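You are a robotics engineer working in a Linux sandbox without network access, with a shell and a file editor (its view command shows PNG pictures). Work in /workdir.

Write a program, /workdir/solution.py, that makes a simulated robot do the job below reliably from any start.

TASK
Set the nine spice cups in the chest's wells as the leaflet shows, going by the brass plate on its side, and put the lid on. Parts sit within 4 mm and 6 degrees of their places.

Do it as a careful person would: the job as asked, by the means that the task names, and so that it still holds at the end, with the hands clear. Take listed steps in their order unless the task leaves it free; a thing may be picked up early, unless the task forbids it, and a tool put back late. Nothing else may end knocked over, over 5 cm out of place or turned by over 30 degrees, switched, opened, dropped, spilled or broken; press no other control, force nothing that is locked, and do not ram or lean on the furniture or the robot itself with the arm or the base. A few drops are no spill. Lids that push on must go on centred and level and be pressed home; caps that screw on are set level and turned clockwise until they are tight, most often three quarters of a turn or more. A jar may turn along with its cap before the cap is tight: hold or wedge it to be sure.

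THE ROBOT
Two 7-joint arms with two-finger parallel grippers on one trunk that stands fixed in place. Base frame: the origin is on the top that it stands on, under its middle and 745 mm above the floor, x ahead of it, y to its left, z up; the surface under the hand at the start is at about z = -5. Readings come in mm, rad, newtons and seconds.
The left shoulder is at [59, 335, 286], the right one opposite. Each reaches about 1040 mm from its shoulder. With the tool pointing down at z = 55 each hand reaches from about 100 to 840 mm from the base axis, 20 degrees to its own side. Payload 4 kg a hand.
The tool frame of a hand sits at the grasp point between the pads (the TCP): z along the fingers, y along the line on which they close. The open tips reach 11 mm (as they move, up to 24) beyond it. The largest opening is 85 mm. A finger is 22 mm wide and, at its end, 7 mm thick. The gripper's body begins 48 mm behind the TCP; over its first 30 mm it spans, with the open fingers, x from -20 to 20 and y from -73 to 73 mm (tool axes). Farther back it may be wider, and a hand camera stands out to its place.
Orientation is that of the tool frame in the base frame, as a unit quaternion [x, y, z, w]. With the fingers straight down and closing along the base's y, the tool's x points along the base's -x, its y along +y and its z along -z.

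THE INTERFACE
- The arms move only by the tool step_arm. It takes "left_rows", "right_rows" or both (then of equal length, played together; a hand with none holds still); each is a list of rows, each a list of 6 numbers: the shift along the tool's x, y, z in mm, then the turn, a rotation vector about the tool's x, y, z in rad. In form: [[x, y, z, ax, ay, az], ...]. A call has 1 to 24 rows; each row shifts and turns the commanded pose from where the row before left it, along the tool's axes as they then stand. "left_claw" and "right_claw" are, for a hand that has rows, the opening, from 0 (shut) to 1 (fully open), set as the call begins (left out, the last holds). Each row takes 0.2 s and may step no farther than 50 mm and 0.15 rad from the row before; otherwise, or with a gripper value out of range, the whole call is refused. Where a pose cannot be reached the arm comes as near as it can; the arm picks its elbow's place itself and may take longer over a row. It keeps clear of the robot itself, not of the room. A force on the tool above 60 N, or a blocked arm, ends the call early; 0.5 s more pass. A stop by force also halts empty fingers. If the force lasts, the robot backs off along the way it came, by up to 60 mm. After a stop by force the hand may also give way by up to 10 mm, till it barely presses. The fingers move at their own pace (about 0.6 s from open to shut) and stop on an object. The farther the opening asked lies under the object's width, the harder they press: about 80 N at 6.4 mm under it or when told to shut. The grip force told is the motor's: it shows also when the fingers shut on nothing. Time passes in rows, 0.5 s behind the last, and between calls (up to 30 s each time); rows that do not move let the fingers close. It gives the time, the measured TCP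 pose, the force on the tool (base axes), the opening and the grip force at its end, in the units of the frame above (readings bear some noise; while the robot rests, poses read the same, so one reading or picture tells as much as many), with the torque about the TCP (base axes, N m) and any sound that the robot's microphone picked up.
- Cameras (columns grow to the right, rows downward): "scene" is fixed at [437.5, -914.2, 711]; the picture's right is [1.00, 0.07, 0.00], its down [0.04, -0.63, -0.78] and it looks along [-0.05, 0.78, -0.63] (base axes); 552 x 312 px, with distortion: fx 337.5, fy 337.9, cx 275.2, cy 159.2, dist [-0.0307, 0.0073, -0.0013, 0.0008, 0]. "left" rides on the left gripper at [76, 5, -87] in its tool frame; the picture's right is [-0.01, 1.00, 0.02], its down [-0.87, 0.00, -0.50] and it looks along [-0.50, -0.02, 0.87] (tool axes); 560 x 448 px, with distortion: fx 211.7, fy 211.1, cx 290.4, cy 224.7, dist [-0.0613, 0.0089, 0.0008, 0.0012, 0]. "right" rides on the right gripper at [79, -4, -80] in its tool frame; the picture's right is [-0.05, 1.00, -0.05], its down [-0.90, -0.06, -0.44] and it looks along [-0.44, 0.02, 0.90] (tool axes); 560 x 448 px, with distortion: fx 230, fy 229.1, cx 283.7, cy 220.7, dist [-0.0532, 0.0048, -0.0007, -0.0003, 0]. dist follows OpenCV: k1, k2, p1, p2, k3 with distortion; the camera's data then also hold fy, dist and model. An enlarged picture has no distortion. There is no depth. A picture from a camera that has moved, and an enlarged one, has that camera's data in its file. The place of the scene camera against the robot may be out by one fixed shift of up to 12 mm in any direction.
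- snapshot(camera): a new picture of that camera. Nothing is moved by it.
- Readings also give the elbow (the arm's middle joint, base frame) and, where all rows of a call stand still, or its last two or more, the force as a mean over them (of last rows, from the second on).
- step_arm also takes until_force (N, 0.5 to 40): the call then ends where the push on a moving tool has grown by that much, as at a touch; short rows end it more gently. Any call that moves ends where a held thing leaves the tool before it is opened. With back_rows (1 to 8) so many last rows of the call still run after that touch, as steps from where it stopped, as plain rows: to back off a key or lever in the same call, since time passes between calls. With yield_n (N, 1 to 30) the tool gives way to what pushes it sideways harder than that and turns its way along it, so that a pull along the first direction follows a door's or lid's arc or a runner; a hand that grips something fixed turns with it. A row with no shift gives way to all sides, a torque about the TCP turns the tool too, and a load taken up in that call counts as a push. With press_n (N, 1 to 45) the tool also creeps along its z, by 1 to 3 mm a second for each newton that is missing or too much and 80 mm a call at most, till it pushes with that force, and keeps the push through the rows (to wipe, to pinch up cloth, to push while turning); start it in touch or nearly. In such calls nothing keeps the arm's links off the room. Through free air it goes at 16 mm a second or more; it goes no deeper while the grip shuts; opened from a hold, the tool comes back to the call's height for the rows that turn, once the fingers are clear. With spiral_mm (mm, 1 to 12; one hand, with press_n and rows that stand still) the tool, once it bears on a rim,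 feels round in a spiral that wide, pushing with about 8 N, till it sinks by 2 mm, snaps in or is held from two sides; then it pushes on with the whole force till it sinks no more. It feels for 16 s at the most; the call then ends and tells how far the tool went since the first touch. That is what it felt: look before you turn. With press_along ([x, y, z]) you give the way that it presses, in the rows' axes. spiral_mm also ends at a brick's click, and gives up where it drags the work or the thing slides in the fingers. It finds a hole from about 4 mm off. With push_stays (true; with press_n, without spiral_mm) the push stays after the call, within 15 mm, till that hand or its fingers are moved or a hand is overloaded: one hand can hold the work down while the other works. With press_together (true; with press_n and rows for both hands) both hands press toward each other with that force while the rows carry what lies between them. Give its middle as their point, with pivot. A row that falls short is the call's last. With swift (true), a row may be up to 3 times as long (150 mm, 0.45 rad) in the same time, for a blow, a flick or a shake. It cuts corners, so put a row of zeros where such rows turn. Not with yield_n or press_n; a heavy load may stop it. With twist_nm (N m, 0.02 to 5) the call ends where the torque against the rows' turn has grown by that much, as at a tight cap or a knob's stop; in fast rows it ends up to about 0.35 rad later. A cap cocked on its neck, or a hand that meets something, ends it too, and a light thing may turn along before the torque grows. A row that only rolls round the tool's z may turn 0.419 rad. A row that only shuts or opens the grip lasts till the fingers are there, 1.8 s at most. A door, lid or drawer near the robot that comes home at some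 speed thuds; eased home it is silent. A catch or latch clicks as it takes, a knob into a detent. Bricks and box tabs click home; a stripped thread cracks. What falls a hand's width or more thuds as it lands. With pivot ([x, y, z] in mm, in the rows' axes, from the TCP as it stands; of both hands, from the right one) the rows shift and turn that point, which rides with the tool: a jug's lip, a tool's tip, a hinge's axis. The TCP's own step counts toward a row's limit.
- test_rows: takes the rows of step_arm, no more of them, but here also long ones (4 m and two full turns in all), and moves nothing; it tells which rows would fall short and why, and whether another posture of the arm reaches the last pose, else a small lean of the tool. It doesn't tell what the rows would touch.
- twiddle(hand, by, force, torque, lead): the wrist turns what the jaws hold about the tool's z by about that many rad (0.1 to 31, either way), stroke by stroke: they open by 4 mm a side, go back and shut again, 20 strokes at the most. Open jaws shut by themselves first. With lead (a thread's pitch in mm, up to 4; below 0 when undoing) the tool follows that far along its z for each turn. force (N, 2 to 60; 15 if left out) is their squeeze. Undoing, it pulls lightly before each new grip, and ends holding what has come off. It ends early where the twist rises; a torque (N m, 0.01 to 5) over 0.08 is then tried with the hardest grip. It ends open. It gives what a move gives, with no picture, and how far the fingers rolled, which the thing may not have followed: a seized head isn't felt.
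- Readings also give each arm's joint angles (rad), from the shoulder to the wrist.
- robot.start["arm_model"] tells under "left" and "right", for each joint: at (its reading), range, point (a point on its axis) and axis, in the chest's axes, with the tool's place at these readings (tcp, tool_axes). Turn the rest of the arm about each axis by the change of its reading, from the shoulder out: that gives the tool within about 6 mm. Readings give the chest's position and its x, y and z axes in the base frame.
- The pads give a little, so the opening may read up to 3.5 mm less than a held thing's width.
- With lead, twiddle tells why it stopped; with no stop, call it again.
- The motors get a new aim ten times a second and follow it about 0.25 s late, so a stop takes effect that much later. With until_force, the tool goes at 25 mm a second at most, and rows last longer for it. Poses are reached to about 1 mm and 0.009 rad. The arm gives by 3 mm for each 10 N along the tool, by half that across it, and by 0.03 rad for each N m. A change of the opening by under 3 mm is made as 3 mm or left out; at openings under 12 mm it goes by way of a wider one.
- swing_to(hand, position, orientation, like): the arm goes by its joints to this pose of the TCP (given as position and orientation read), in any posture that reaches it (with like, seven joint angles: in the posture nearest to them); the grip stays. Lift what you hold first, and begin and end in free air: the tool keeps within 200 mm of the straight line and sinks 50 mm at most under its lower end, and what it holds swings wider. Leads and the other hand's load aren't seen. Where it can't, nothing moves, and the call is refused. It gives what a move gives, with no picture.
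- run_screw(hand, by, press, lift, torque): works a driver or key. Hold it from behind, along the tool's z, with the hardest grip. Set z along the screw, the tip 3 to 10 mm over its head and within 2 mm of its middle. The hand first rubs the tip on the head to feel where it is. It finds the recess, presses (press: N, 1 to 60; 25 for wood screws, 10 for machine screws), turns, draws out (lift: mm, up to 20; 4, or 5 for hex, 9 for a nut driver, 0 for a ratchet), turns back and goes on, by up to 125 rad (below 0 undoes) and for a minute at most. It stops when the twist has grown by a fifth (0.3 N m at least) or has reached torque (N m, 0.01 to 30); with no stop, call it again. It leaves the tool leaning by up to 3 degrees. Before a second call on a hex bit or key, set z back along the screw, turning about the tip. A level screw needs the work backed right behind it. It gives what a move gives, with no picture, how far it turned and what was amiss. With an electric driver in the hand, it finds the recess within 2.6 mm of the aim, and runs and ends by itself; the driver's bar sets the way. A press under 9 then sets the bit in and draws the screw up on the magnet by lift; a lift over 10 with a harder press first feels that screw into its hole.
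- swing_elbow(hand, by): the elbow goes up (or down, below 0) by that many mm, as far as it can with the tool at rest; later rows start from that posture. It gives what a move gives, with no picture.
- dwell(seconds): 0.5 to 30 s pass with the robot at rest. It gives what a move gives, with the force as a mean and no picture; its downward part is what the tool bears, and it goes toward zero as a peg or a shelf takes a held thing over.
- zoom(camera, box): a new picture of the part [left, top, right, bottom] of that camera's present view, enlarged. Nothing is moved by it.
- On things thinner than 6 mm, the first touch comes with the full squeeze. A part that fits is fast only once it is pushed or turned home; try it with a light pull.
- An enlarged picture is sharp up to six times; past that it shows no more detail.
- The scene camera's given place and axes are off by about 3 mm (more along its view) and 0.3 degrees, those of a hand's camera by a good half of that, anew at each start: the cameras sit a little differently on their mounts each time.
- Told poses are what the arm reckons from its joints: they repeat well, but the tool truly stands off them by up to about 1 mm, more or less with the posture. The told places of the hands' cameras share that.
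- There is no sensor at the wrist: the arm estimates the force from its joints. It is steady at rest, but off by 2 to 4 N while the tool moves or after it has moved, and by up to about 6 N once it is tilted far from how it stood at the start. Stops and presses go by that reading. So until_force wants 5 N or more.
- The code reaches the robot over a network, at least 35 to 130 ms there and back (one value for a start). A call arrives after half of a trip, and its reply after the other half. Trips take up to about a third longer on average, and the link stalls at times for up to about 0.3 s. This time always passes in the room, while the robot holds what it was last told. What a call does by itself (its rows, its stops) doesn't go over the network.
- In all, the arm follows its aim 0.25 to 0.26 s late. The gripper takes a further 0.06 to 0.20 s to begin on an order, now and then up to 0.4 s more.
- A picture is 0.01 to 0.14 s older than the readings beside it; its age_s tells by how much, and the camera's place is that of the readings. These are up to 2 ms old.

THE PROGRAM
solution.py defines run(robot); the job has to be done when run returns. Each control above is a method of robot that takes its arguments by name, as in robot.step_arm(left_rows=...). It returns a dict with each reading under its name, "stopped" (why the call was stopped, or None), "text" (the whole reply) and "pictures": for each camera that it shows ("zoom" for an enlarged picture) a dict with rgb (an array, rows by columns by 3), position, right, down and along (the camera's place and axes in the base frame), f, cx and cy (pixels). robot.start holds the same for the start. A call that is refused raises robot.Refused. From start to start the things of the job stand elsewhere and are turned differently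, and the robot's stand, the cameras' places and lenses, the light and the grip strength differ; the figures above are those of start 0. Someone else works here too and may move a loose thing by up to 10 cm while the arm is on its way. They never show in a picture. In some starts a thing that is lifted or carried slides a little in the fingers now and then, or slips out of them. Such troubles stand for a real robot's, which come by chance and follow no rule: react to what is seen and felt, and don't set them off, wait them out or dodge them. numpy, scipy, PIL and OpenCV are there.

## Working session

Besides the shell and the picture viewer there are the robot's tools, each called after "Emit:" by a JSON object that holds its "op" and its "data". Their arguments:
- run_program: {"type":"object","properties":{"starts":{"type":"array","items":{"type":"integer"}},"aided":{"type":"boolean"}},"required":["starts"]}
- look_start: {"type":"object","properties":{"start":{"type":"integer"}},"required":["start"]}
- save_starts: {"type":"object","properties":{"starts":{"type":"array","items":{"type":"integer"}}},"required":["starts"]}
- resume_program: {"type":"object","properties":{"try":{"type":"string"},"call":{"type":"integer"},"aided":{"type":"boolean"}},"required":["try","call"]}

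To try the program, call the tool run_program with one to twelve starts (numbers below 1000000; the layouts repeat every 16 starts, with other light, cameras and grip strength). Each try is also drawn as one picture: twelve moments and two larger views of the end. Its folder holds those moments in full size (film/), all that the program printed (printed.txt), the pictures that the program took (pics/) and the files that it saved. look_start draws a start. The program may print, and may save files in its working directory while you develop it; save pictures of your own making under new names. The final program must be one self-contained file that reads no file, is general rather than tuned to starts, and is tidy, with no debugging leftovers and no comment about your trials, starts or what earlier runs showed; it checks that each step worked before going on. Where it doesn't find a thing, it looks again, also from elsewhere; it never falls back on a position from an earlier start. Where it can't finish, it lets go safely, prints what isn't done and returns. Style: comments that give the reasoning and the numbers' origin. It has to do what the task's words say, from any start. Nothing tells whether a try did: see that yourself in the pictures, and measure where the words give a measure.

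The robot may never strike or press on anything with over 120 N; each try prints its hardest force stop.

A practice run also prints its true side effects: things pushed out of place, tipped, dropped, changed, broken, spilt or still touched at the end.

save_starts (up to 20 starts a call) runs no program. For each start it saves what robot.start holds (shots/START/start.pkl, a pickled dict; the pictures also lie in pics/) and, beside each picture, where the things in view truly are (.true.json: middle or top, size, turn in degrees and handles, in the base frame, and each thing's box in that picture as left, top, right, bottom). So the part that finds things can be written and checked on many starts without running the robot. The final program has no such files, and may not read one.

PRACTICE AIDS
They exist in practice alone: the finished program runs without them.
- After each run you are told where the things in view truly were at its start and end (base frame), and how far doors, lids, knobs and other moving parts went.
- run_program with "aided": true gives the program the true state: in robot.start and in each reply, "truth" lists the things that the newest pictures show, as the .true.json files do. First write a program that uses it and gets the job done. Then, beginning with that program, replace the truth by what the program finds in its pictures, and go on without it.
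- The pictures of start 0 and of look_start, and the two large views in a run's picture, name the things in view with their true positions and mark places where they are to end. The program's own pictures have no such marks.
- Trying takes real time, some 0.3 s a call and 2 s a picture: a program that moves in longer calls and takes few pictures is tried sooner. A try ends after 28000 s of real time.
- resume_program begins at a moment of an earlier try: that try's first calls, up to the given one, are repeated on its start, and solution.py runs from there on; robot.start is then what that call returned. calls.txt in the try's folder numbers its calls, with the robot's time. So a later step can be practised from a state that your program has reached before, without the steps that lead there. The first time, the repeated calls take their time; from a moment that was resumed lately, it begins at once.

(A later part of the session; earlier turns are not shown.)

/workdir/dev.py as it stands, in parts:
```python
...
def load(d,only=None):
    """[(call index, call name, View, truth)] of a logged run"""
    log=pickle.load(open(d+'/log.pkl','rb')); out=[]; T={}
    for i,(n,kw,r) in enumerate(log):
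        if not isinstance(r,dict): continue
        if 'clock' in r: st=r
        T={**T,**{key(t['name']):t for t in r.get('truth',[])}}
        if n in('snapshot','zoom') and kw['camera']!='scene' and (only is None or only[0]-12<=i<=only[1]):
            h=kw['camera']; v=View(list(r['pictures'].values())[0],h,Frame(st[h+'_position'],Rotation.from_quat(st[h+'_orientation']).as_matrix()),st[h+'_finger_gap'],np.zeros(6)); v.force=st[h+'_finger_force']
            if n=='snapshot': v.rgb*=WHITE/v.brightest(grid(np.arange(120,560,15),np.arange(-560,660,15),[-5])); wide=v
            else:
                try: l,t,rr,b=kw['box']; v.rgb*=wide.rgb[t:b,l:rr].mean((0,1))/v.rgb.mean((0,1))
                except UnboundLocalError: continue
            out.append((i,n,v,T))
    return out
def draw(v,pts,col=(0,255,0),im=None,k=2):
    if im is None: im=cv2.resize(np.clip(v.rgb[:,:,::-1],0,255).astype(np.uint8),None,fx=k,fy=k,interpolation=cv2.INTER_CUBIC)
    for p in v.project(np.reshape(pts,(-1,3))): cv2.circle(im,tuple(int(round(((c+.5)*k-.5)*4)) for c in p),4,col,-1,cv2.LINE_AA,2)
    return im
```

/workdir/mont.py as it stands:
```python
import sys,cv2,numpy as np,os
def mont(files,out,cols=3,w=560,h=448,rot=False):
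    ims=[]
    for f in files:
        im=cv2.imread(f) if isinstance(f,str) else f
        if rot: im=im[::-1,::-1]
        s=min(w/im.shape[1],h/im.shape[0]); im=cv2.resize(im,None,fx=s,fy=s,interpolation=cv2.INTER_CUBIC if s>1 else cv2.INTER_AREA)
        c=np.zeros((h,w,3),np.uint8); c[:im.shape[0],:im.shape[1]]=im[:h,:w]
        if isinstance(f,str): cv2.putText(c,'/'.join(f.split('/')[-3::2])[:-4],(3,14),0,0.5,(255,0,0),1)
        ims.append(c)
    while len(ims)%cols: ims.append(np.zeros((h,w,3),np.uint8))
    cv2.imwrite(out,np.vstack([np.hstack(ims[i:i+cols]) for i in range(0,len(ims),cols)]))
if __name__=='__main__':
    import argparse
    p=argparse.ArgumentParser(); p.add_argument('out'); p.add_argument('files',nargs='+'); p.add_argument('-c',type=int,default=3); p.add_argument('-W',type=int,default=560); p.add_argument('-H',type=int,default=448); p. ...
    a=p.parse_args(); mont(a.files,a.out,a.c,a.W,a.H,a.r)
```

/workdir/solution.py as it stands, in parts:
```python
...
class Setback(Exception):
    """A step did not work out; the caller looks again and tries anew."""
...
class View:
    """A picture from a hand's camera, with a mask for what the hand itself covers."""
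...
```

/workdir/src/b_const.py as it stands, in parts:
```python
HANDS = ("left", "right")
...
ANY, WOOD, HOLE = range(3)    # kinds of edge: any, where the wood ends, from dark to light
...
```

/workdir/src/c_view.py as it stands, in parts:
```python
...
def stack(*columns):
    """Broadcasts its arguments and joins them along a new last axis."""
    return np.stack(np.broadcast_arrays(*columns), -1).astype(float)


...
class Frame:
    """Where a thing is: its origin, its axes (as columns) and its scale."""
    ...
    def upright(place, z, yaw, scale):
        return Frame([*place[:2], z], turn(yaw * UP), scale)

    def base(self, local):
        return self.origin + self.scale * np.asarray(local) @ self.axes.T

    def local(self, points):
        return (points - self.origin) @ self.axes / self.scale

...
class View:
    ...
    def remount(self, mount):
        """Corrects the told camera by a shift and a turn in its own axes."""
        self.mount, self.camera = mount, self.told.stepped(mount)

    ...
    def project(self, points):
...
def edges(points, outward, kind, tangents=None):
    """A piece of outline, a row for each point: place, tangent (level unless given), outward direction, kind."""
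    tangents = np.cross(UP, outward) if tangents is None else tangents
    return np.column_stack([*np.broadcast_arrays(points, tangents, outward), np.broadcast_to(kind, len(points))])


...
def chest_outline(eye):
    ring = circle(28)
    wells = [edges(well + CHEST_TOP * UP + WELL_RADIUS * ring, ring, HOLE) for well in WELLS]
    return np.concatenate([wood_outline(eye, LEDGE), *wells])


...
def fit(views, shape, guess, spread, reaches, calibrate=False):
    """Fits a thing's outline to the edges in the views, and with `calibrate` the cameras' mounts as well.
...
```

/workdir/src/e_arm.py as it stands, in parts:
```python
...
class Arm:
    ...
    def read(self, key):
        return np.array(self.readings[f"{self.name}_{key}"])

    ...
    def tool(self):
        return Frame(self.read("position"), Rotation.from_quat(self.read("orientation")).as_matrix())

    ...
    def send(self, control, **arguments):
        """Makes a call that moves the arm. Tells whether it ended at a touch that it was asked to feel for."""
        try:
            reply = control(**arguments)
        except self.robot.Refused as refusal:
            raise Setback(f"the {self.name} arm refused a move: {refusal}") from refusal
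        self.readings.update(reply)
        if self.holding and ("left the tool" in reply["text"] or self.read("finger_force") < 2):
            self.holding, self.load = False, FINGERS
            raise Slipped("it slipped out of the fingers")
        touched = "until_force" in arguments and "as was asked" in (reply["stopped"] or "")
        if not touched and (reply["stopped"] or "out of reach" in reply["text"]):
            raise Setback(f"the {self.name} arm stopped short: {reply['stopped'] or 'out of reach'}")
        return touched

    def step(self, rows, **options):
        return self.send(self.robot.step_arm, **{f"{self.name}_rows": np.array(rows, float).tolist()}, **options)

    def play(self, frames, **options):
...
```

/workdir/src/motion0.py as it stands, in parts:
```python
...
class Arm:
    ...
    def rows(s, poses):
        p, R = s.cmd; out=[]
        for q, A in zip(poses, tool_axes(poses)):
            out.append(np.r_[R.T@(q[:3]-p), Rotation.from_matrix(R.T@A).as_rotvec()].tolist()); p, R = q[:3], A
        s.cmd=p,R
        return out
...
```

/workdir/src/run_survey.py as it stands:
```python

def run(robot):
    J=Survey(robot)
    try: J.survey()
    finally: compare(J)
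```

```bash
cd /workdir && cat runs/008_start11/log.txt; tail -3 runs/008_start10/log.txt; wc -l src/*
```

```text
1 step_arm {left_rows: 3} t=1.2 p=[477.9,495.7,430.4] F=[0.6,-0.6,0.2] g=85.2/0.1 q=[0.1,0.4,0.9,1.1,-0.3,1.8,-2.5]
2 step_arm {right_rows: 3} t=2.4 p=[375.4,29.9,430.8] F=[1.3,-1.5,0.3] g=85.2/0.0 q=[0.9,0.4,0.1,0.9,-0.0,1.8,2.3]
3 swing_to {hand: right} t=5.1 p=[379.6,-275.4,429.7] F=[0.6,0.0,1.0] g=85.2/0.1 q=[0.2,0.0,0.1,1.4,-0.0,1.7,2.2]
4 swing_to {hand: left} t=8.2 p=[379.5,274.9,430.6] F=[0.3,-0.2,0.4] g=85.2/0.1 q=[0.2,0.0,0.1,1.4,-0.0,1.7,-2.2]
5 snapshot {camera: left}
6 snapshot {camera: right}
7 step_arm {left_rows: 18} t=12.8 p=[380.0,274.9,430.4] F=[0.5,0.0,0.9] g=85.2/0.1 q=[0.3,-0.2,0.1,1.7,0.0,1.4,-0.0]
8 snapshot {camera: left}
9 step_arm {right_rows: 18} t=17.1 p=[380.5,-274.9,430.1] F=[1.0,-0.8,0.7] g=85.2/0.1 q=[0.0,-0.2,-0.1,1.7,-0.0,1.4,0.0]
10 snapshot {camera: right}
# coarse 0.792 0.645 0.852
11 step_arm {left_rows: 4} t=22.1 p=[399.0,329.9,299.1] F=[-0.6,0.0,0.8] g=85.2/0.0 q=[0.2,0.1,0.2,1.8,-0.0,1.3,0.0]
12 step_arm {right_rows: 4} t=23.6 p=[331.7,-231.1,299.5] F=[0.9,-1.2,1.4] g=85.2/0.0 q=[0.1,-0.0,-0.2,1.9,-0.0,1.3,0.0]
13 step_arm {left_rows: 13} t=27.0 p=[341.9,218.1,257.3] F=[1.2,0.6,0.8] g=85.2/0.1 q=[0.3,0.0,0.2,2.1,-0.3,1.1,-1.6]
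14 snapshot {camera: left}
15 zoom {camera: left, box: [179, 81, 406, 262]}
16 step_arm {left_rows: 17} t=31.3 p=[306.3,189.2,192.0] F=[-1.3,-0.4,0.7] g=85.2/0.1 q=[0.4,0.1,-0.1,2.2,0.0,0.8,-0.0]
17 snapshot {camera: left}
18 zoom {camera: left, box: [162, 82, 401, 273]}
19 step_arm {left_rows: 17} t=35.6 p=[351.9,180.6,185.2] F=[-1.3,0.6,0.9] g=85.2/0.1 q=[0.3,0.2,-0.3,2.1,0.2,0.8,1.9]
20 snapshot {camera: left}
21 zoom {camera: left, box: [114, 22, 447, 289]}
22 step_arm {left_rows: 21} t=40.8 p=[399.7,330.6,300.3] F=[-1.8,-0.8,-1.1] g=85.2/0.1 q=[0.1,0.1,0.1,1.8,-0.0,1.3,0.0]
23 step_arm {right_rows: 23} t=46.0 p=[293.1,174.0,256.4] F=[0.5,-0.9,1.5] g=85.2/0.1 q=[0.9,0.7,-0.8,1.3,0.7,1.4,1.5]
24 swing_elbow {hand: right, by: 80} t=48.0 p=[293.6,173.1,256.5] F=[1.2,-0.6,0.2] g=85.2/0.0 q=[1.1,0.6,-0.2,1.3,0.4,1.3,1.7] !! right hand out of reach, approached as far as the arm can: row 1
# survey t=48.0 chest [ 1.  0. -2.] yaw 1.0 cups None
13 step_arm {left_rows: 9} t=28.7 p=[347.2,-93.9,266.1] F=[-1.8,0.9,-0.6] g=85.1/0.1 q=[0.7,0.6,-0.5,1.3,0.4,1.3,1.6]
14 swing_elbow {hand: left, by: 80} t=30.0 p=[347.0,-93.9,265.9] F=[-0.8,1.1,0.4] g=85.1/0.0 q=[0.8,0.5,-0.3,1.3,0.3,1.3,1.7] !! left hand out of reach, approached as far as the arm can: row 1
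# survey t=30.0 chest [ 4.  3. -5.] yaw 89.0 cups None
   20 src/a_head.py
  129 src/aided0.py
   52 src/b_const.py
  313 src/c_view.py
  172 src/d_find.py
  165 src/e_arm.py
  124 src/f_bench.py
  136 src/g_survey.py
   55 src/logger.py
   83 src/motion0.py
    5 src/run_survey.py
   90 src/stick.py
 1344 total
```

```bash
cd /workdir && python3 - <<'E'
s=open('src/e_arm.py').read()
s=s.replace('''        """Makes a call that moves the arm. Tells whether it ended at a touch that it was asked to feel for."""''','''        """Makes a call that moves the arm; it may end early only at a touch that it was asked to feel for."""''')
s=s.replace('''        touched = "until_force" in arguments and "as was asked" in (reply["stopped"] or "")
        if not touched and (reply["stopped"] or "out of reach" in reply["text"]):
            raise Setback(f"the {self.name} arm stopped short: {reply['stopped'] or 'out of reach'}")
        return touched

    def step(self, rows, **options):
        return self.send(self.robot.step_arm, **{f"{self.name}_rows": np.array(rows, float).tolist()}, **options)
''','''        if reply["stopped"] and not (reply["stopped"].count("as was asked") and "until_force" in arguments):
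            raise Setback(f"the {self.name} arm was stopped: {reply['stopped']}")
        return reply

    def step(self, rows, **options):
        """Tells whether a touch ended the rows."""
        reply = self.send(self.robot.step_arm, **{f"{self.name}_rows": np.array(rows, float).tolist()}, **options)
        if "out of reach" in reply["text"]:
            raise Setback(f"the {self.name} arm cannot reach so far")
        return bool(reply["stopped"])
''')
open('src/e_arm.py','w').write(s)
s=open('dev.py').read()
s=s.replace("            h=kw['camera']; v=View(","""            p=list(r['pictures'].values())[0]
            if 'rgb' not in p: p['rgb']=cv2.imread(glob.glob(f'{d}/pics/{i:03d}_*.png')[0])[:,:,::-1]
            h=kw['camera']; v=View(""").replace("np.zeros(6)); v.force","K.get('mounts',{}).get(h,np.zeros(6))); v.force").replace("out=[]; T={}","out=[]; T={}; K=keep(d)")
s+='''def keep(d): return pickle.load(open(d+'/keep.pkl','rb')) if os.path.exists(d+'/keep.pkl') else {}
'''
open('dev.py','w').write(s)
E
cat src/[a-z]_*.py src/run_survey.py src/logger.py > solution.py
```

```text
(no output)
```

Emit:
{"op": "run_program", "data": {"starts": [10,11,12,13], "aided": true}}

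```text
start 10: the program crashed; ended at 214 s after 125 calls; force stops 0; side effects: none; picture: runs/009_start10/film.png
truly, at the start (base frame, mm): wooden spice chest middle [360.0, -91.0, 14.0], turned -89.0 degrees; yellow turmeric cup middle [570.0, 168.0, 21.0], turned 131.0 degrees; red chilli powder cup middle [273.0, 206.0, 21.0], turned 172.0 degrees; black mustard seed cup middle [447.0, 80.0, 21.0], turned -149.0 degrees; brown cumin cup middle [120.0, 66.0, 21.0], turned 18.0 degrees; white urad dal cup middle [308.0, 71.0, 21.0], turned -156.0 degrees; green cardamom cup middle [322.0, 299.0, 21.0], turned -113.0 degrees; orange masoor dal cup middle [414.0, 332.0, 21.0], turned 54.0 degrees; pink rock salt cup middle [57.0, 201.0, 21.0], turned -20.0 degrees; purple dried kokum cup middle [416.0, 215.0, 21.0], turned -70.0 degrees; spice chest lid middle [340.0, -399.0, 29.0], turned 143.0 degrees; leaflet middle [646.0, -150.0, 136.0], turned -88.0 degrees
truly, at the end (base frame, mm): wooden spice chest middle [360.0, -91.0, 14.0], turned -89.0 degrees; yellow turmeric cup middle [570.0, 168.0, 21.0], turned 131.0 degrees; red chilli powder cup middle [273.0, 206.0, 21.0], turned 172.0 degrees; black mustard seed cup middle [447.0, 80.0, 21.0], turned -149.0 degrees; brown cumin cup middle [120.0, 66.0, 21.0], turned 18.0 degrees; white urad dal cup middle [308.0, 71.0, 21.0], turned -156.0 degrees; green cardamom cup middle [322.0, 299.0, 21.0], turned -113.0 degrees; orange masoor dal cup middle [414.0, 332.0, 21.0], turned 54.0 degrees; pink rock salt cup middle [57.0, 201.0, 21.0], turned -20.0 degrees; purple dried kokum cup middle [416.0, 215.0, 21.0], turned -70.0 degrees; spice chest lid middle [340.0, -399.0, 29.0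], turned 143.0 degrees; leaflet middle [646.0, -150.0, 136.0], turned -88.0 degrees
survey t=213.2 chest [ 0.5  0.7 -1.2] yaw -0.1 cups [1.404e+02 1.057e+02 3.000e-01 6.000e-01 3.000e-01 3.088e+02]
Traceback (most recent call last):
  File "solution.py", line 1040, in run
    try: _run(spy)
         ~~~~^^^^^
  File "solution.py", line 989, in run
    try: J.survey()
         ~~~~~~~~^^
  File "solution.py", line 981, in survey
    self.find_cups()
    ~~~~~~~~~~~~~~^^
  File "solution.py", line 974, in find_cups
    self.look_round(f"{len(WELLS) - len(self.cups)} of the cups")
    ~~~~~~~~~~~~~~~^^^^^^^^^^^^^^^^^^^^^^^^^^^^^^^^^^^^^^^^^^^^^^
  File "solution.py", line 866, in look_round
    raise Setback(f"{sought} could not be found")
<run_path>.Setback: 3 of the cups could not be found

start 11: the program crashed; ended at 175 s after 97 calls; force stops 0; side effects: none; picture: runs/009_start11/film.png
truly, at the start (base frame, mm): wooden spice chest middle [339.0, 172.0, 10.0], turned 65.0 degrees; yellow turmeric cup middle [710.0, 523.0, 16.0], turned 170.0 degrees; red chilli powder cup middle [545.0, 516.0, 16.0], turned -76.0 degrees; black mustard seed cup middle [276.0, 561.0, 16.0], turned -155.0 degrees; brown cumin cup middle [441.0, 487.0, 16.0], turned 48.0 degrees; white urad dal cup middle [418.0, 375.0, 16.0], turned 47.0 degrees; green cardamom cup middle [419.0, 611.0, 16.0], turned 3.0 degrees; orange masoor dal cup middle [300.0, 389.0, 16.0], turned -147.0 degrees; pink rock salt cup middle [510.0, 344.0, 16.0], turned -91.0 degrees; purple dried kokum cup middle [338.0, 534.0, 16.0], turned -137.0 degrees; spice chest lid middle [246.0, -133.0, 24.0], turned 50.0 degrees; leaflet middle [570.0, 43.0, 139.0], turned -105.0 degrees
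truly, at the end (base frame, mm): wooden spice chest middle [339.0, 172.0, 10.0], turned 65.0 degrees; yellow turmeric cup middle [710.0, 523.0, 16.0], turned 170.0 degrees; red chilli powder cup middle [545.0, 516.0, 16.0], turned -76.0 degrees; black mustard seed cup middle [276.0, 561.0, 16.0], turned -155.0 degrees; brown cumin cup middle [441.0, 487.0, 16.0], turned 48.0 degrees; white urad dal cup middle [418.0, 375.0, 16.0], turned 47.0 degrees; green cardamom cup middle [419.0, 611.0, 16.0], turned 3.0 degrees; orange masoor dal cup middle [300.0, 389.0, 16.0], turned -147.0 degrees; pink rock salt cup middle [510.0, 344.0, 16.0], turned -91.0 degrees; purple dried kokum cup middle [338.0, 534.0, 16.0], turned -137.0 degrees; spice chest lid middle [246.0, -133.0, 24.0], turned 50.0 degrees; leaflet middle [570.0, 43.0, 139.0], turned -105.0 degrees
survey t=174.3 chest [-0.2  0.4  1.1] yaw 0.3 cups [188.5 107.8 148.9 151.6 328.2 251.9 267.9 158.4]
Traceback (most recent call last):
  File "solution.py", line 1040, in run
    try: _run(spy)
         ~~~~^^^^^
  File "solution.py", line 989, in run
    try: J.survey()
         ~~~~~~~~^^
  File "solution.py", line 981, in survey
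    self.find_cups()
    ~~~~~~~~~~~~~~^^
  File "solution.py", line 974, in find_cups
    self.look_round(f"{len(WELLS) - len(self.cups)} of the cups")
    ~~~~~~~~~~~~~~~^^^^^^^^^^^^^^^^^^^^^^^^^^^^^^^^^^^^^^^^^^^^^^
  File "solution.py", line 866, in look_round
    raise Setback(f"{sought} could not be found")
<run_path>.Setback: 1 of the cups could not be found

start 12: the program ran to its end; ended at 84 s after 55 calls; force stops 0; side effects: none; picture: runs/009_start12/film.png
truly, at the start (base frame, mm): wooden spice chest middle [371.0, -117.0, 7.0], turned -96.0 degrees; yellow turmeric cup middle [635.0, 56.0, 15.0], turned 63.0 degrees; red chilli powder cup middle [207.0, 82.0, 15.0], turned -48.0 degrees; black mustard seed cup middle [346.0, 109.0, 15.0], turned 23.0 degrees; brown cumin cup middle [307.0, 370.0, 15.0], turned 63.0 degrees; white urad dal cup middle [433.0, 91.0, 15.0], turned 152.0 degrees; green cardamom cup middle [390.0, 214.0, 15.0], turned 75.0 degrees; orange masoor dal cup middle [310.0, 177.0, 15.0], turned -82.0 degrees; pink rock salt cup middle [314.0, 256.0, 15.0], turned -75.0 degrees; purple dried kokum cup middle [520.0, 43.0, 15.0], turned -80.0 degrees; spice chest lid middle [371.0, -422.0, 23.0], turned -8.0 degrees; leaflet middle [668.0, -244.0, 123.0], turned -98.0 degrees
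truly, at the end (base frame, mm): wooden spice chest middle [371.0, -117.0, 7.0], turned -96.0 degrees; yellow turmeric cup middle [635.0, 56.0, 15.0], turned 63.0 degrees; red chilli powder cup middle [207.0, 82.0, 15.0], turned -48.0 degrees; black mustard seed cup middle [346.0, 109.0, 15.0], turned 23.0 degrees; brown cumin cup middle [307.0, 370.0, 15.0], turned 63.0 degrees; white urad dal cup middle [433.0, 91.0, 15.0], turned 152.0 degrees; green cardamom cup middle [390.0, 214.0, 15.0], turned 75.0 degrees; orange masoor dal cup middle [310.0, 177.0, 15.0], turned -82.0 degrees; pink rock salt cup middle [314.0, 256.0, 15.0], turned -75.0 degrees; purple dried kokum cup middle [520.0, 43.0, 15.0], turned -80.0 degrees; spice chest lid middle [371.0, -422.0, 23.0], turned -8.0 degrees; leaflet middle [668.0, -244.0, 123.0], turned -98.0 degrees
survey t=84.2 chest [ 0.8  0.1 -1.7] yaw 0.6 cups [0.5 0.3 0.2 1.  0.3 0.6 0.9 1.  0.4]

start 13: the program crashed; ended at 183 s after 110 calls; force stops 0; side effects: none; picture: runs/009_start13/film.png
truly, at the start (base frame, mm): wooden spice chest middle [421.0, -18.0, 10.0], turned 92.0 degrees; yellow turmeric cup middle [233.0, 367.0, 18.0], turned 13.0 degrees; red chilli powder cup middle [257.0, 272.0, 18.0], turned -99.0 degrees; black mustard seed cup middle [415.0, 164.0, 18.0], turned -60.0 degrees; brown cumin cup middle [481.0, 233.0, 18.0], turned 136.0 degrees; white urad dal cup middle [156.0, 123.0, 18.0], turned 93.0 degrees; green cardamom cup middle [593.0, 274.0, 18.0], turned 81.0 degrees; orange masoor dal cup middle [376.0, 318.0, 18.0], turned -86.0 degrees; pink rock salt cup middle [342.0, 224.0, 18.0], turned 172.0 degrees; purple dried kokum cup middle [509.0, 150.0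, 18.0], turned -98.0 degrees; spice chest lid middle [263.0, -312.0, 27.0], turned -89.0 degrees; leaflet middle [701.0, 12.0, 118.0], turned -105.0 degrees
truly, at the end (base frame, mm): wooden spice chest middle [421.0, -18.0, 10.0], turned 92.0 degrees; yellow turmeric cup middle [233.0, 367.0, 18.0], turned 13.0 degrees; red chilli powder cup middle [257.0, 272.0, 18.0], turned -99.0 degrees; black mustard seed cup middle [415.0, 164.0, 18.0], turned -60.0 degrees; brown cumin cup middle [481.0, 233.0, 18.0], turned 136.0 degrees; white urad dal cup middle [156.0, 123.0, 18.0], turned 93.0 degrees; green cardamom cup middle [593.0, 274.0, 18.0], turned 81.0 degrees; orange masoor dal cup middle [376.0, 318.0, 18.0], turned -86.0 degrees; pink rock salt cup middle [342.0, 224.0, 18.0], turned 172.0 degrees; purple dried kokum cup middle [509.0, 150.0, 18.0], turned -98.0 degrees; spice chest lid middle [263.0, -312.0, 27.0], turned -89.0 degrees; leaflet middle [701.0, 12.0, 118.0], turned -105.0 degrees
survey t=183.1 chest [-0.5  0.5 -3.1] yaw -0.3 cups [293.5  98.8 128.5 208.4 280.7 150.5  93.8]
Traceback (most recent call last):
  File "solution.py", line 1040, in run
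    try: _run(spy)
         ~~~~^^^^^
  File "solution.py", line 989, in run
    try: J.survey()
         ~~~~~~~~^^
  File "solution.py", line 981, in survey
    self.find_cups()
    ~~~~~~~~~~~~~~^^
  File "solution.py", line 974, in find_cups
    self.look_round(f"{len(WELLS) - len(self.cups)} of the cups")
    ~~~~~~~~~~~~~~~^^^^^^^^^^^^^^^^^^^^^^^^^^^^^^^^^^^^^^^^^^^^^^
  File "solution.py", line 866, in look_round
    raise Setback(f"{sought} could not be found")
<run_path>.Setback: 2 of the cups could not be found
```

```bash
cd /workdir && for s in 10 11 12 13; do echo == $s; grep '^#' runs/009_start$s/log.txt | head -15; done
```

```text
== 10
# coarse 0.789 0.528 0.737
# chest 0.841 [0.016, 0.022, 0.013, 0.511] [-0.429, 3.571, -0.225, -0.002, -0.003, 0.004] [1.382, 6.916, 2.367, 0.012, -0.004, 0.004]
# plan 1.0
# inspect [274.0, 208.0, 40.938] 0.81
# inspect [420.0, 216.0, 40.938] 0.551
# inspect [324.0, 300.0, 40.938] 0.783
# inspect [416.0, 332.0, 40.938] 0.833
# inspect [66.0, 202.0, 40.938] 0.506
# inspect [166.0, 36.0, 40.938] 0.542
# inspect [310.0, 74.0, 40.938] 0.536
# inspect [448.0, 82.0, 40.938] 0.759
# inspect [570.0, 168.0, 40.938] 0.89
# inspect [120.0, 64.0, 40.938] 0.75
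# inspect [820.0, -162.0, 40.938] 0.193
# inspect [810.0, -88.0, 40.938] 0.25
== 11
# coarse 0.79 0.642 0.855
# chest 0.896 [0.375, 0.003, 0.007, 0.003] [0.087, 1.421, -0.599, -0.006, -0.004, 0.001] [-0.345, 2.544, 2.049, -0.0, 0.003, 0.002]
# plan 1.0
# inspect [544.0, 516.0, 36.569] 0.893
# inspect [442.0, 488.0, 36.569] 0.831
# inspect [338.0, 534.0, 36.569] 0.735
# inspect [420.0, 610.0, 36.569] 0.881
# inspect [418.0, 374.0, 36.569] 1.0
# inspect [302.0, 390.0, 36.569] 0.88
# inspect [276.0, 564.0, 36.569] 0.373
# inspect [710.0, 522.0, 36.569] 0.819
# inspect [510.0, 344.0, 36.569] 0.95
# inspect [734.0, 746.0, 36.569] 0.155
# inspect [388.0, 844.0, 36.569] 0.131
# inspect [548.0, 246.0, 36.569] 0.396
== 12
# coarse 0.753 0.554 0.787
# chest 0.962 [0.007, 0.006, 0.371, 0.014] [-1.015, 2.608, 2.011, 0.0, 0.001, -0.002] [1.836, 0.343, 1.543, 0.001, -0.001, 0.001]
# plan 1.0
# inspect [388.0, 214.0, 34.715] 0.84
# inspect [310.0, 176.0, 34.715] 0.912
# inspect [314.0, 256.0, 34.715] 0.915
# inspect [306.0, 370.0, 34.715] 0.821
# inspect [344.0, 108.0, 34.715] 0.618
# inspect [518.0, 44.0, 34.715] 0.714
# inspect [432.0, 92.0, 34.715] 0.795
# inspect [206.0, 82.0, 34.715] 0.9
# inspect [634.0, 58.0, 34.715] 0.846
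# survey t=84.2 chest [ 0.8  0.1 -1.7] yaw 0.6 cups [0.5 0.3 0.2 1.  0.3 0.6 0.9 1.  0.4]
== 13
# coarse 0.934 0.646 0.828
# chest 0.941 [0.002, 0.522, 0.01, 0.008] [-0.6, -0.112, 0.341, 0.0, -0.003, 0.002] [-2.151, 1.283, 5.65, 0.002, 0.01, 0.002]
# plan 1.0
# inspect [376.0, 318.0, 36.712] 0.902
# inspect [232.0, 366.0, 36.712] 0.833
# inspect [258.0, 270.0, 36.712] 0.878
# inspect [344.0, 222.0, 36.712] 0.368
# inspect [592.0, 274.0, 36.712] 0.893
# inspect [482.0, 230.0, 36.712] 0.816
# inspect [510.0, 148.0, 36.712] 0.84
# inspect [416.0, 162.0, 36.712] 0.702
# inspect [162.0, 118.0, 36.712] 0.462
# inspect [694.0, 164.0, 36.712] 0.392
# inspect [190.0, 78.0, 36.712] 0.0
# inspect [832.0, 124.0, 36.712] 0.205
```

```bash
cd /workdir && cat > tmp/t.py <<'E'
from dev import *
ims=[]
for s in (10,11,12,13):
    d=f'runs/009_start{s}'; D=load(d,(0,45)); K=keep(d); V=[v for i,n,v,T in D if n=='zoom'][:6]; T=D[-1][3]
    ch=Frame(*K['chest']); print(s,T['chest'],ch.origin,ch.scale*216, T['red']['size'],T['red']['foot_top_z'])
    if s in(10,13):
        for v in V: ims.append(draw(v,ch.base(chest_outline(ch.local(v.camera.origin))[:,:3])))
    for W in (V[:3],V[3:]):
        f,sh=fit(W,chest_outline,Frame.upright(T['chest']['centre'],T['chest']['foot_top_z'][0],ch.yaw,ch.scale),[5,5,5,0,0,.05,.04],(6,3,1.5,1),True)
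        print('  ',f.origin,round(f.scale*216,1),round(sh,2),W[0].mount[:3],W[0].mount[3:]*1000)
        for v in W:
            g,sh=fit([v],chest_outline,f,[3,3,3,.02,.02,.02,0],(1.5,1)); print('       ',g.origin-f.origin,Rotation.from_matrix(g.axes@f.axes.T).as_rotvec()*1000,round(sh,2))
mont.mont(ims,'tmp/a.png',4,500,400)
E
python3 - < tmp/t.py
```

```text
Traceback (most recent call last):
  File "<stdin>", line 4, in <module>
  File "/workdir/dev.py", line 16, in load
    if 'rgb' not in p: p['rgb']=cv2.imread(glob.glob(f'{d}/pics/{i:03d}_*.png')[0])[:,:,::-1]
                                           ~~~~~~~~~~~~~~~~~~~~~~~~~~~~~~~~~~~~^^^
IndexError: list index out of range
```

View /workdir/tmp/a.png

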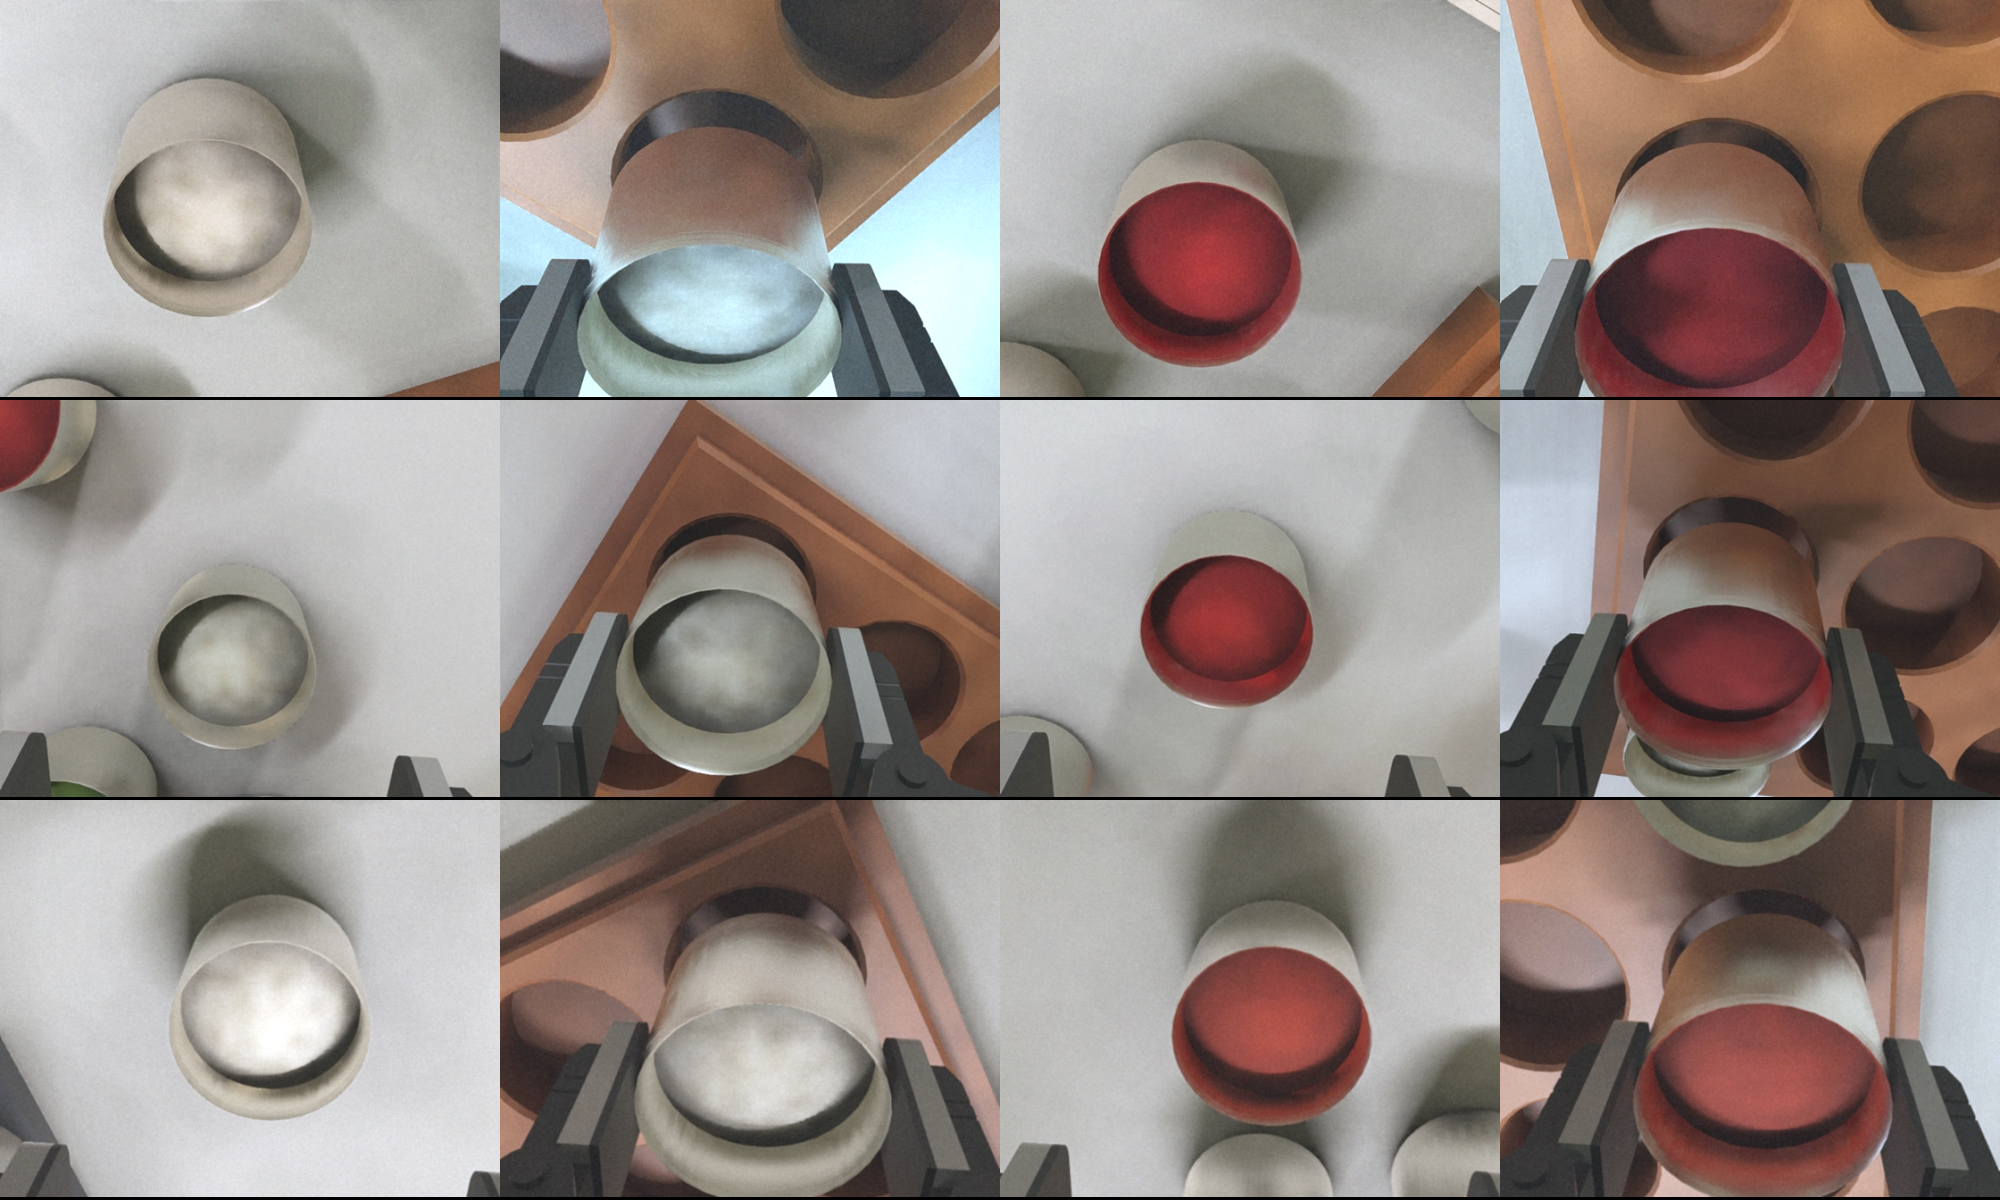

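```bash
cd /workdir; ls runs/009_start10/pics | grep png | tr '\n' ' '; echo; grep -E 'snapshot|zoom' runs/009_start10/log.txt | cut -d' ' -f1 | tr '\n' ' '; echo; ls runs/009_start12/pics | grep png | tr '\n' ' '; ls -la runs/009_start10
```

```text
000_left.png 000_right.png 000_scene.png 006_left.png 007_right.png 009_left.png 012_right.png 019_left.png 020_zoom.png 023_left.png 024_zoom.png 028_left.png 029_zoom.png 035_right.png 036_zoom.png 039_right.png 040_zoom.png 042_right.png 043_zoom.png 048_right.png 049_zoom.png 055_left.png 056_zoom.png 057_zoom.png 058_zoom.png 059_zoom.png 062_left.png 063_zoom.png 064_zoom.png 065_zoom.png 069_left.png 070_zoom.png 071_zoom.png 073_left.png 078_right.png 082_left.png 083_zoom.png 088_right.png 089_zoom.png 090_zoom.png 095_left.png 096_zoom.png 100_left.png 105_right.png 110_left.png 111_zoom.png 113_left.png 114_zoom.png 118_right.png 119_zoom.png 122_left.png 126_right.png 130_left.png 131_zoom.png 132_zoom.png 136_right.png 137_zoom.png 140_left.png 144_right.png 146_right.png 147_zoom.png 148_zoom.png 149_zoom.png 
5 6 8 10 15 16 18 19 22 23 27 28 30 31 33 34 38 39 43 44 45 46 47 50 51 52 53 56 57 58 60 64 67 68 72 73 74 78 79 82 86 90 91 93 94 97 98 101 104 108 109 110 113 114 117 120 122 123 124 125 
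000_left.png 000_right.png 000_scene.png 006_left.png 007_right.png 009_left.png 012_right.png 018_left.png 019_zoom.png 021_left.png 022_zoom.png 026_left.png 027_zoom.png 031_right.png 032_zoom.png 035_right.png 036_zoom.png 038_right.png 039_zoom.png 043_right.png 044_zoom.png 048_left.png 049_zoom.png 050_zoom.png 051_zoom.png 052_zoom.png 056_left.png 057_zoom.png 058_zoom.png 059_zoom.png 061_left.png 062_zoom.png 065_left.png 066_zoom.png total 1668
drwxr-xr-x  4 agent agent    4096 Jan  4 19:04 .
drwxr-xr-x 26 agent agent    4096 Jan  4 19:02 ..
-rw-r--r--  1 agent agent    2364 Jan  1  1970 calls.txt
drwxr-xr-x  2 agent agent    4096 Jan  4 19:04 film
-rw-r--r--  1 agent agent 1191840 Jan  1  1970 film.png
-rw-r--r--  1 agent agent    1554 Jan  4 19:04 keep.pkl
-rw-r--r--  1 agent agent  416825 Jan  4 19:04 log.pkl
-rw-r--r--  1 agent agent   11869 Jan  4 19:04 log.txt
drwxr-xr-x  2 agent agent    4096 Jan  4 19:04 pics
-rw-r--r--  1 agent agent     933 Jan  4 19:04 printed.txt
-rw-r--r--  1 agent agent   53264 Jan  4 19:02 solution.py
```

```bash
cd /workdir && python3 - <<'E'
s=open('dev.py').read()
s=s.replace("cv2.imread(glob.glob(f'{d}/pics/{i:03d}_*.png')[0])","cv2.imread(files[i])")
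s=s.replace("K=keep(d)\n","K=keep(d)\n    files=dict(zip([i for i,(n,kw,r) in enumerate(log) if n in('snapshot','zoom') and isinstance(r,dict)],sorted(glob.glob(d+'/pics/*.png'),key=lambda f:int(f.split('/')[-1].split('_')[0]))[3:]))\n")
open('dev.py','w').write(s)
E
python3 - < tmp/t.py
```

```text
10 {'name': 'wooden spice chest', 'centre': [360.0, -91.0, 14.0], 'size': [217.0, 218.0, 28.0], 'yaw': -89.0, 'tilt': 0, 'foot_top_z': [0.0, 28.0]} [360.46 -90.3   -1.19] 216.63629247119542 [50.0, 50.0, 42.0] [0.0, 42.0]
   [360.21 -90.18  -0.89] 216.9 0.96 [-0.82  4.08 -0.77] [-1.42 -0.56  2.32]
        [ 0.09 -0.02  0.03] [1.6  0.37 1.26] 0.99
        [-0.07 -0.05 -0.09] [-2.13 -0.22 -0.63] 0.98
        [ 0.02  0.1  -0.12] [ 2.59 -3.12 -0.44] 0.91
   [361.35 -90.77   1.97] 217.0 0.91 [ 0.44  5.17 -2.28] [-0.83 -1.81  2.89]
        [0.05 0.05 0.11] [-0.97  0.55 -0.9 ] 0.97
        [-0.14  0.1  -0.28] [ 4.34 -4.36 -0.48] 0.86
        [ 0.   -0.15  0.05] [-4.06 -6.07  1.27] 0.93
11 {'name': 'wooden spice chest', 'centre': [339.0, 172.0, 10.0], 'size': [199.0, 201.0, 26.0], 'yaw': 65.0, 'tilt': 0, 'foot_top_z': [-3.0, 22.0]} [338.75 172.36  -1.9 ] 197.83918962818586 [46.0, 46.0, 39.0] [-3.0, 35.0]
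   [338.8  172.23  -5.67] 197.4 0.95 [-0.02  0.89  3.51] [-1.41 -2.82  0.53]
        [0.07 0.   0.02] [ 1.15 -2.09  0.13] 0.96
        [-0.    0.03  0.05] [ 0.82 -1.9   0.11] 0.94
        [-0.01 -0.03  0.  ] [-1.99 -2.98 -0.13] 0.97
   [339.69 172.56  -3.86] 198.2 0.96 [0.92 2.03 3.43] [-0.16  1.28 -1.9 ]
        [ 0.07  0.05 -0.03] [ 1.76 -0.07 -0.12] 0.99
        [-0.07 -0.01  0.1 ] [ 2.4  -1.18  0.62] 0.99
        [ 0.01 -0.01 -0.49] [ 1.94 -4.72 -0.34] 0.9
12 {'name': 'wooden spice chest', 'centre': [371.0, -117.0, 7.0], 'size': [224.0, 225.0, 29.0], 'yaw': -96.0, 'tilt': 0, 'foot_top_z': [-7.0, 22.0]} [ 371.84 -116.92   -8.68] 223.18733179765476 [52.0, 52.0, 44.0] [-7.0, 36.0]
   [ 371.77 -116.8    -8.43] 223.4 0.98 [-0.66  2.83  1.54] [ 0.45 -1.02 -0.98]
        [ 0.01 -0.03  0.06] [ 2.41  2.21 -1.12] 0.98
        [0.04 0.08 0.04] [-0.7  -0.21  0.31] 0.98
        [-0.08  0.02 -0.14] [-0.98  2.25  0.31] 0.99
   [ 371.82 -117.02   -8.44] 223.4 0.94 [2.21 0.29 0.97] [ 0.49 -2.74  2.35]
        [0.02 0.02 0.05] [-1.73  2.55 -0.43] 0.99
        [-0.11  0.05  0.11] [-0.12 -0.44 -0.53] 0.91
        [ 0.   -0.07 -0.1 ] [-1.59 -0.97  0.45] 0.93
13 {'name': 'wooden spice chest', 'centre': [421.0, -18.0, 10.0], 'size': [232.0, 233.0, 30.0], 'yaw': 92.0, 'tilt': 0, 'foot_top_z': [-5.0, 25.0]} [420.47 -17.5   -8.13] 230.5961848496177 [54.0, 54.0, 45.0] [-5.0, 40.0]
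   [420.31 -17.21  -7.55] 231.2 0.97 [-1.92 -0.25 -1.04] [-1.65  1.3   0.79]
        [-0.04  0.02  0.02] [ 0.13  0.36 -0.19] 0.99
        [ 0.06  0.01 -0.07] [1.5  2.35 0.29] 0.96
        [-0.01 -0.02  0.1 ] [ 0.44  2.73 -0.13] 0.97
   [420.14 -18.36  -5.04] 231.3 0.96 [0.82 0.37 1.44] [-7.17 -0.12  1.89]
        [-0.   -0.05 -0.11] [ 0.05 -0.99 -0.58] 1.0
        [ 0.03 -0.06  0.15] [-2.54 -0.3   0.13] 0.93
        [-0.01  0.06 -0.04] [-0.37  1.1   0.46] 0.95
```

```bash
cd /workdir && cat > tmp/t.py <<'E'
from dev import *
def pad_outline(eye,gap=85.2,tip=11,thick=7,half=11):
    t=np.linspace(.15,.85,8); X,Y,Z=np.eye(3); out=[]
    for side in (1,-1):
        out+=[edges(stack(half,side*(gap/2+thick*t),tip),Z,HOLE,Y),edges(stack(half*(2*t-1),side*gap/2,tip),-side*Y,HOLE,X),
              edges(stack(-half,side*gap/2,tip-30*t),-side*Y,HOLE,Z)]
    return np.concatenate(out)
ims=[];A=[]
for d in sorted(glob.glob('runs/00[459]*')):
    D=load(d,(0,10))
    for h in HANDS:
        V=[v for i,n,v,T in D if v.hand==h and n=='snapshot' and v.tool.origin[2]>400]; o=[]
        for v in V:
            v.remount(np.zeros(6)); v.mask[:]=1
            f,sh=fit([v],pad_outline,v.tool,[3,3,3,0,0,0,0],(7,4,2,1.2)); o.append((v.tool.local(f.origin),round(sh,2)))
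        print(d[5:],h,*o); A.append(o[0][0])
        if len(ims)<8:
            im=draw(v,f.base(pad_outline(0)[:,:3]),k=4); c=(v.project(f.base([0,0,5]))*4).astype(int); ims.append(im[c[1]-130:c[1]+190,c[0]-480:c[0]+480])
print(np.mean(A,0),np.median(A,0),np.std(A,0))
mont.mont(ims,'tmp/pads.png',2,960,320)
E
python3 - < tmp/t.py
```

```text
004_start1 left (array([ 1.05, -0.06, -3.48]), np.float64(0.65))
004_start1 right (array([-0.63,  0.98, -0.14]), np.float64(0.58))
004_start4 left (array([2.71, 0.4 , 2.25]), np.float64(0.88))
004_start4 right (array([-1.55,  0.25,  0.18]), np.float64(0.67))
005_start0 left (array([-1.89,  1.  ,  0.27]), np.float64(0.67))
005_start0 right (array([-1.95, -1.73,  3.07]), np.float64(0.69))
005_start2 left (array([-0.29,  0.61,  0.9 ]), np.float64(0.6))
005_start2 right (array([-3.52, -0.47,  3.31]), np.float64(0.67))
005_start3 left (array([ 0.45,  1.09, -3.79]), np.float64(0.75))
005_start3 right (array([-0.97, -0.97,  0.49]), np.float64(0.58))
005_start5 left (array([-1.38,  0.92, -0.57]), np.float64(0.6))
005_start5 right (array([-0.68, -0.05,  0.22]), np.float64(0.58))
005_start6 left (array([1.76, 2.8 , 1.1 ]), np.float64(0.81))
005_start6 right (array([-0.51, -0.92, -0.68]), np.float64(0.67))
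005_start7 left (array([ 2.55,  1.73, -2.17]), np.float64(0.62))
005_start7 right (array([0.12, 0.49, 1.55]), np.float64(0.83))
005_start8 left (array([ 0.56,  0.64, -4.2 ]), np.float64(0.67))
005_start8 right (array([ 0.54, -0.44, -0.8 ]), np.float64(0.67))
005_start9 left (array([ 1.46, -0.57,  0.26]), np.float64(0.65))
005_start9 right (array([-2.18,  1.5 ,  0.36]), np.float64(0.67))
009_start10 left (array([0.35, 0.18, 0.82]), np.float64(0.58)) (array([1.06, 0.48, 1.16]), np.float64(0.67))
009_start10 right (array([0.62, 0.25, 0.37]), np.float64(0.65)) (array([ 0.47, -0.28,  0.59]), np.float64(0.67))
009_start11 left (array([-0.19,  1.07, -0.13]), np.float64(0.5)) (array([-0.29,  0.17,  0.41]), np.float64(0.67))
009_start11 right (array([ 0.58, -0.35, -0.11]), np.float64(0.54)) (array([ 0.81, -0.93, -0.51]), np.float64(0.71))
009_start12 left (array([ 1.12,  0.82, -0.28]), np.float64(0.62)) (array([ 0.99,  0.97, -0.5 ]), np.float64(0.67))
009_start12 right (array([ 0.67, -1.7 , -0.64]), np.float64(0.77)) (array([-2.58, -2.02, -1.04]), np.float64(0.65))
009_start13 left (array([-1.6 ,  1.29,  0.18]), np.float64(0.69)) (array([-2.14,  2.21,  0.94]), np.float64(0.67))
009_start13 right (array([ 2.26, -0.86, -1.69]), np.float64(0.75)) (array([-0.06, -0.49, -1.94]), np.float64(0.67))
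[-0.02  0.28 -0.12] [0.23 0.33 0.18] [1.49 1.02 1.74]
```

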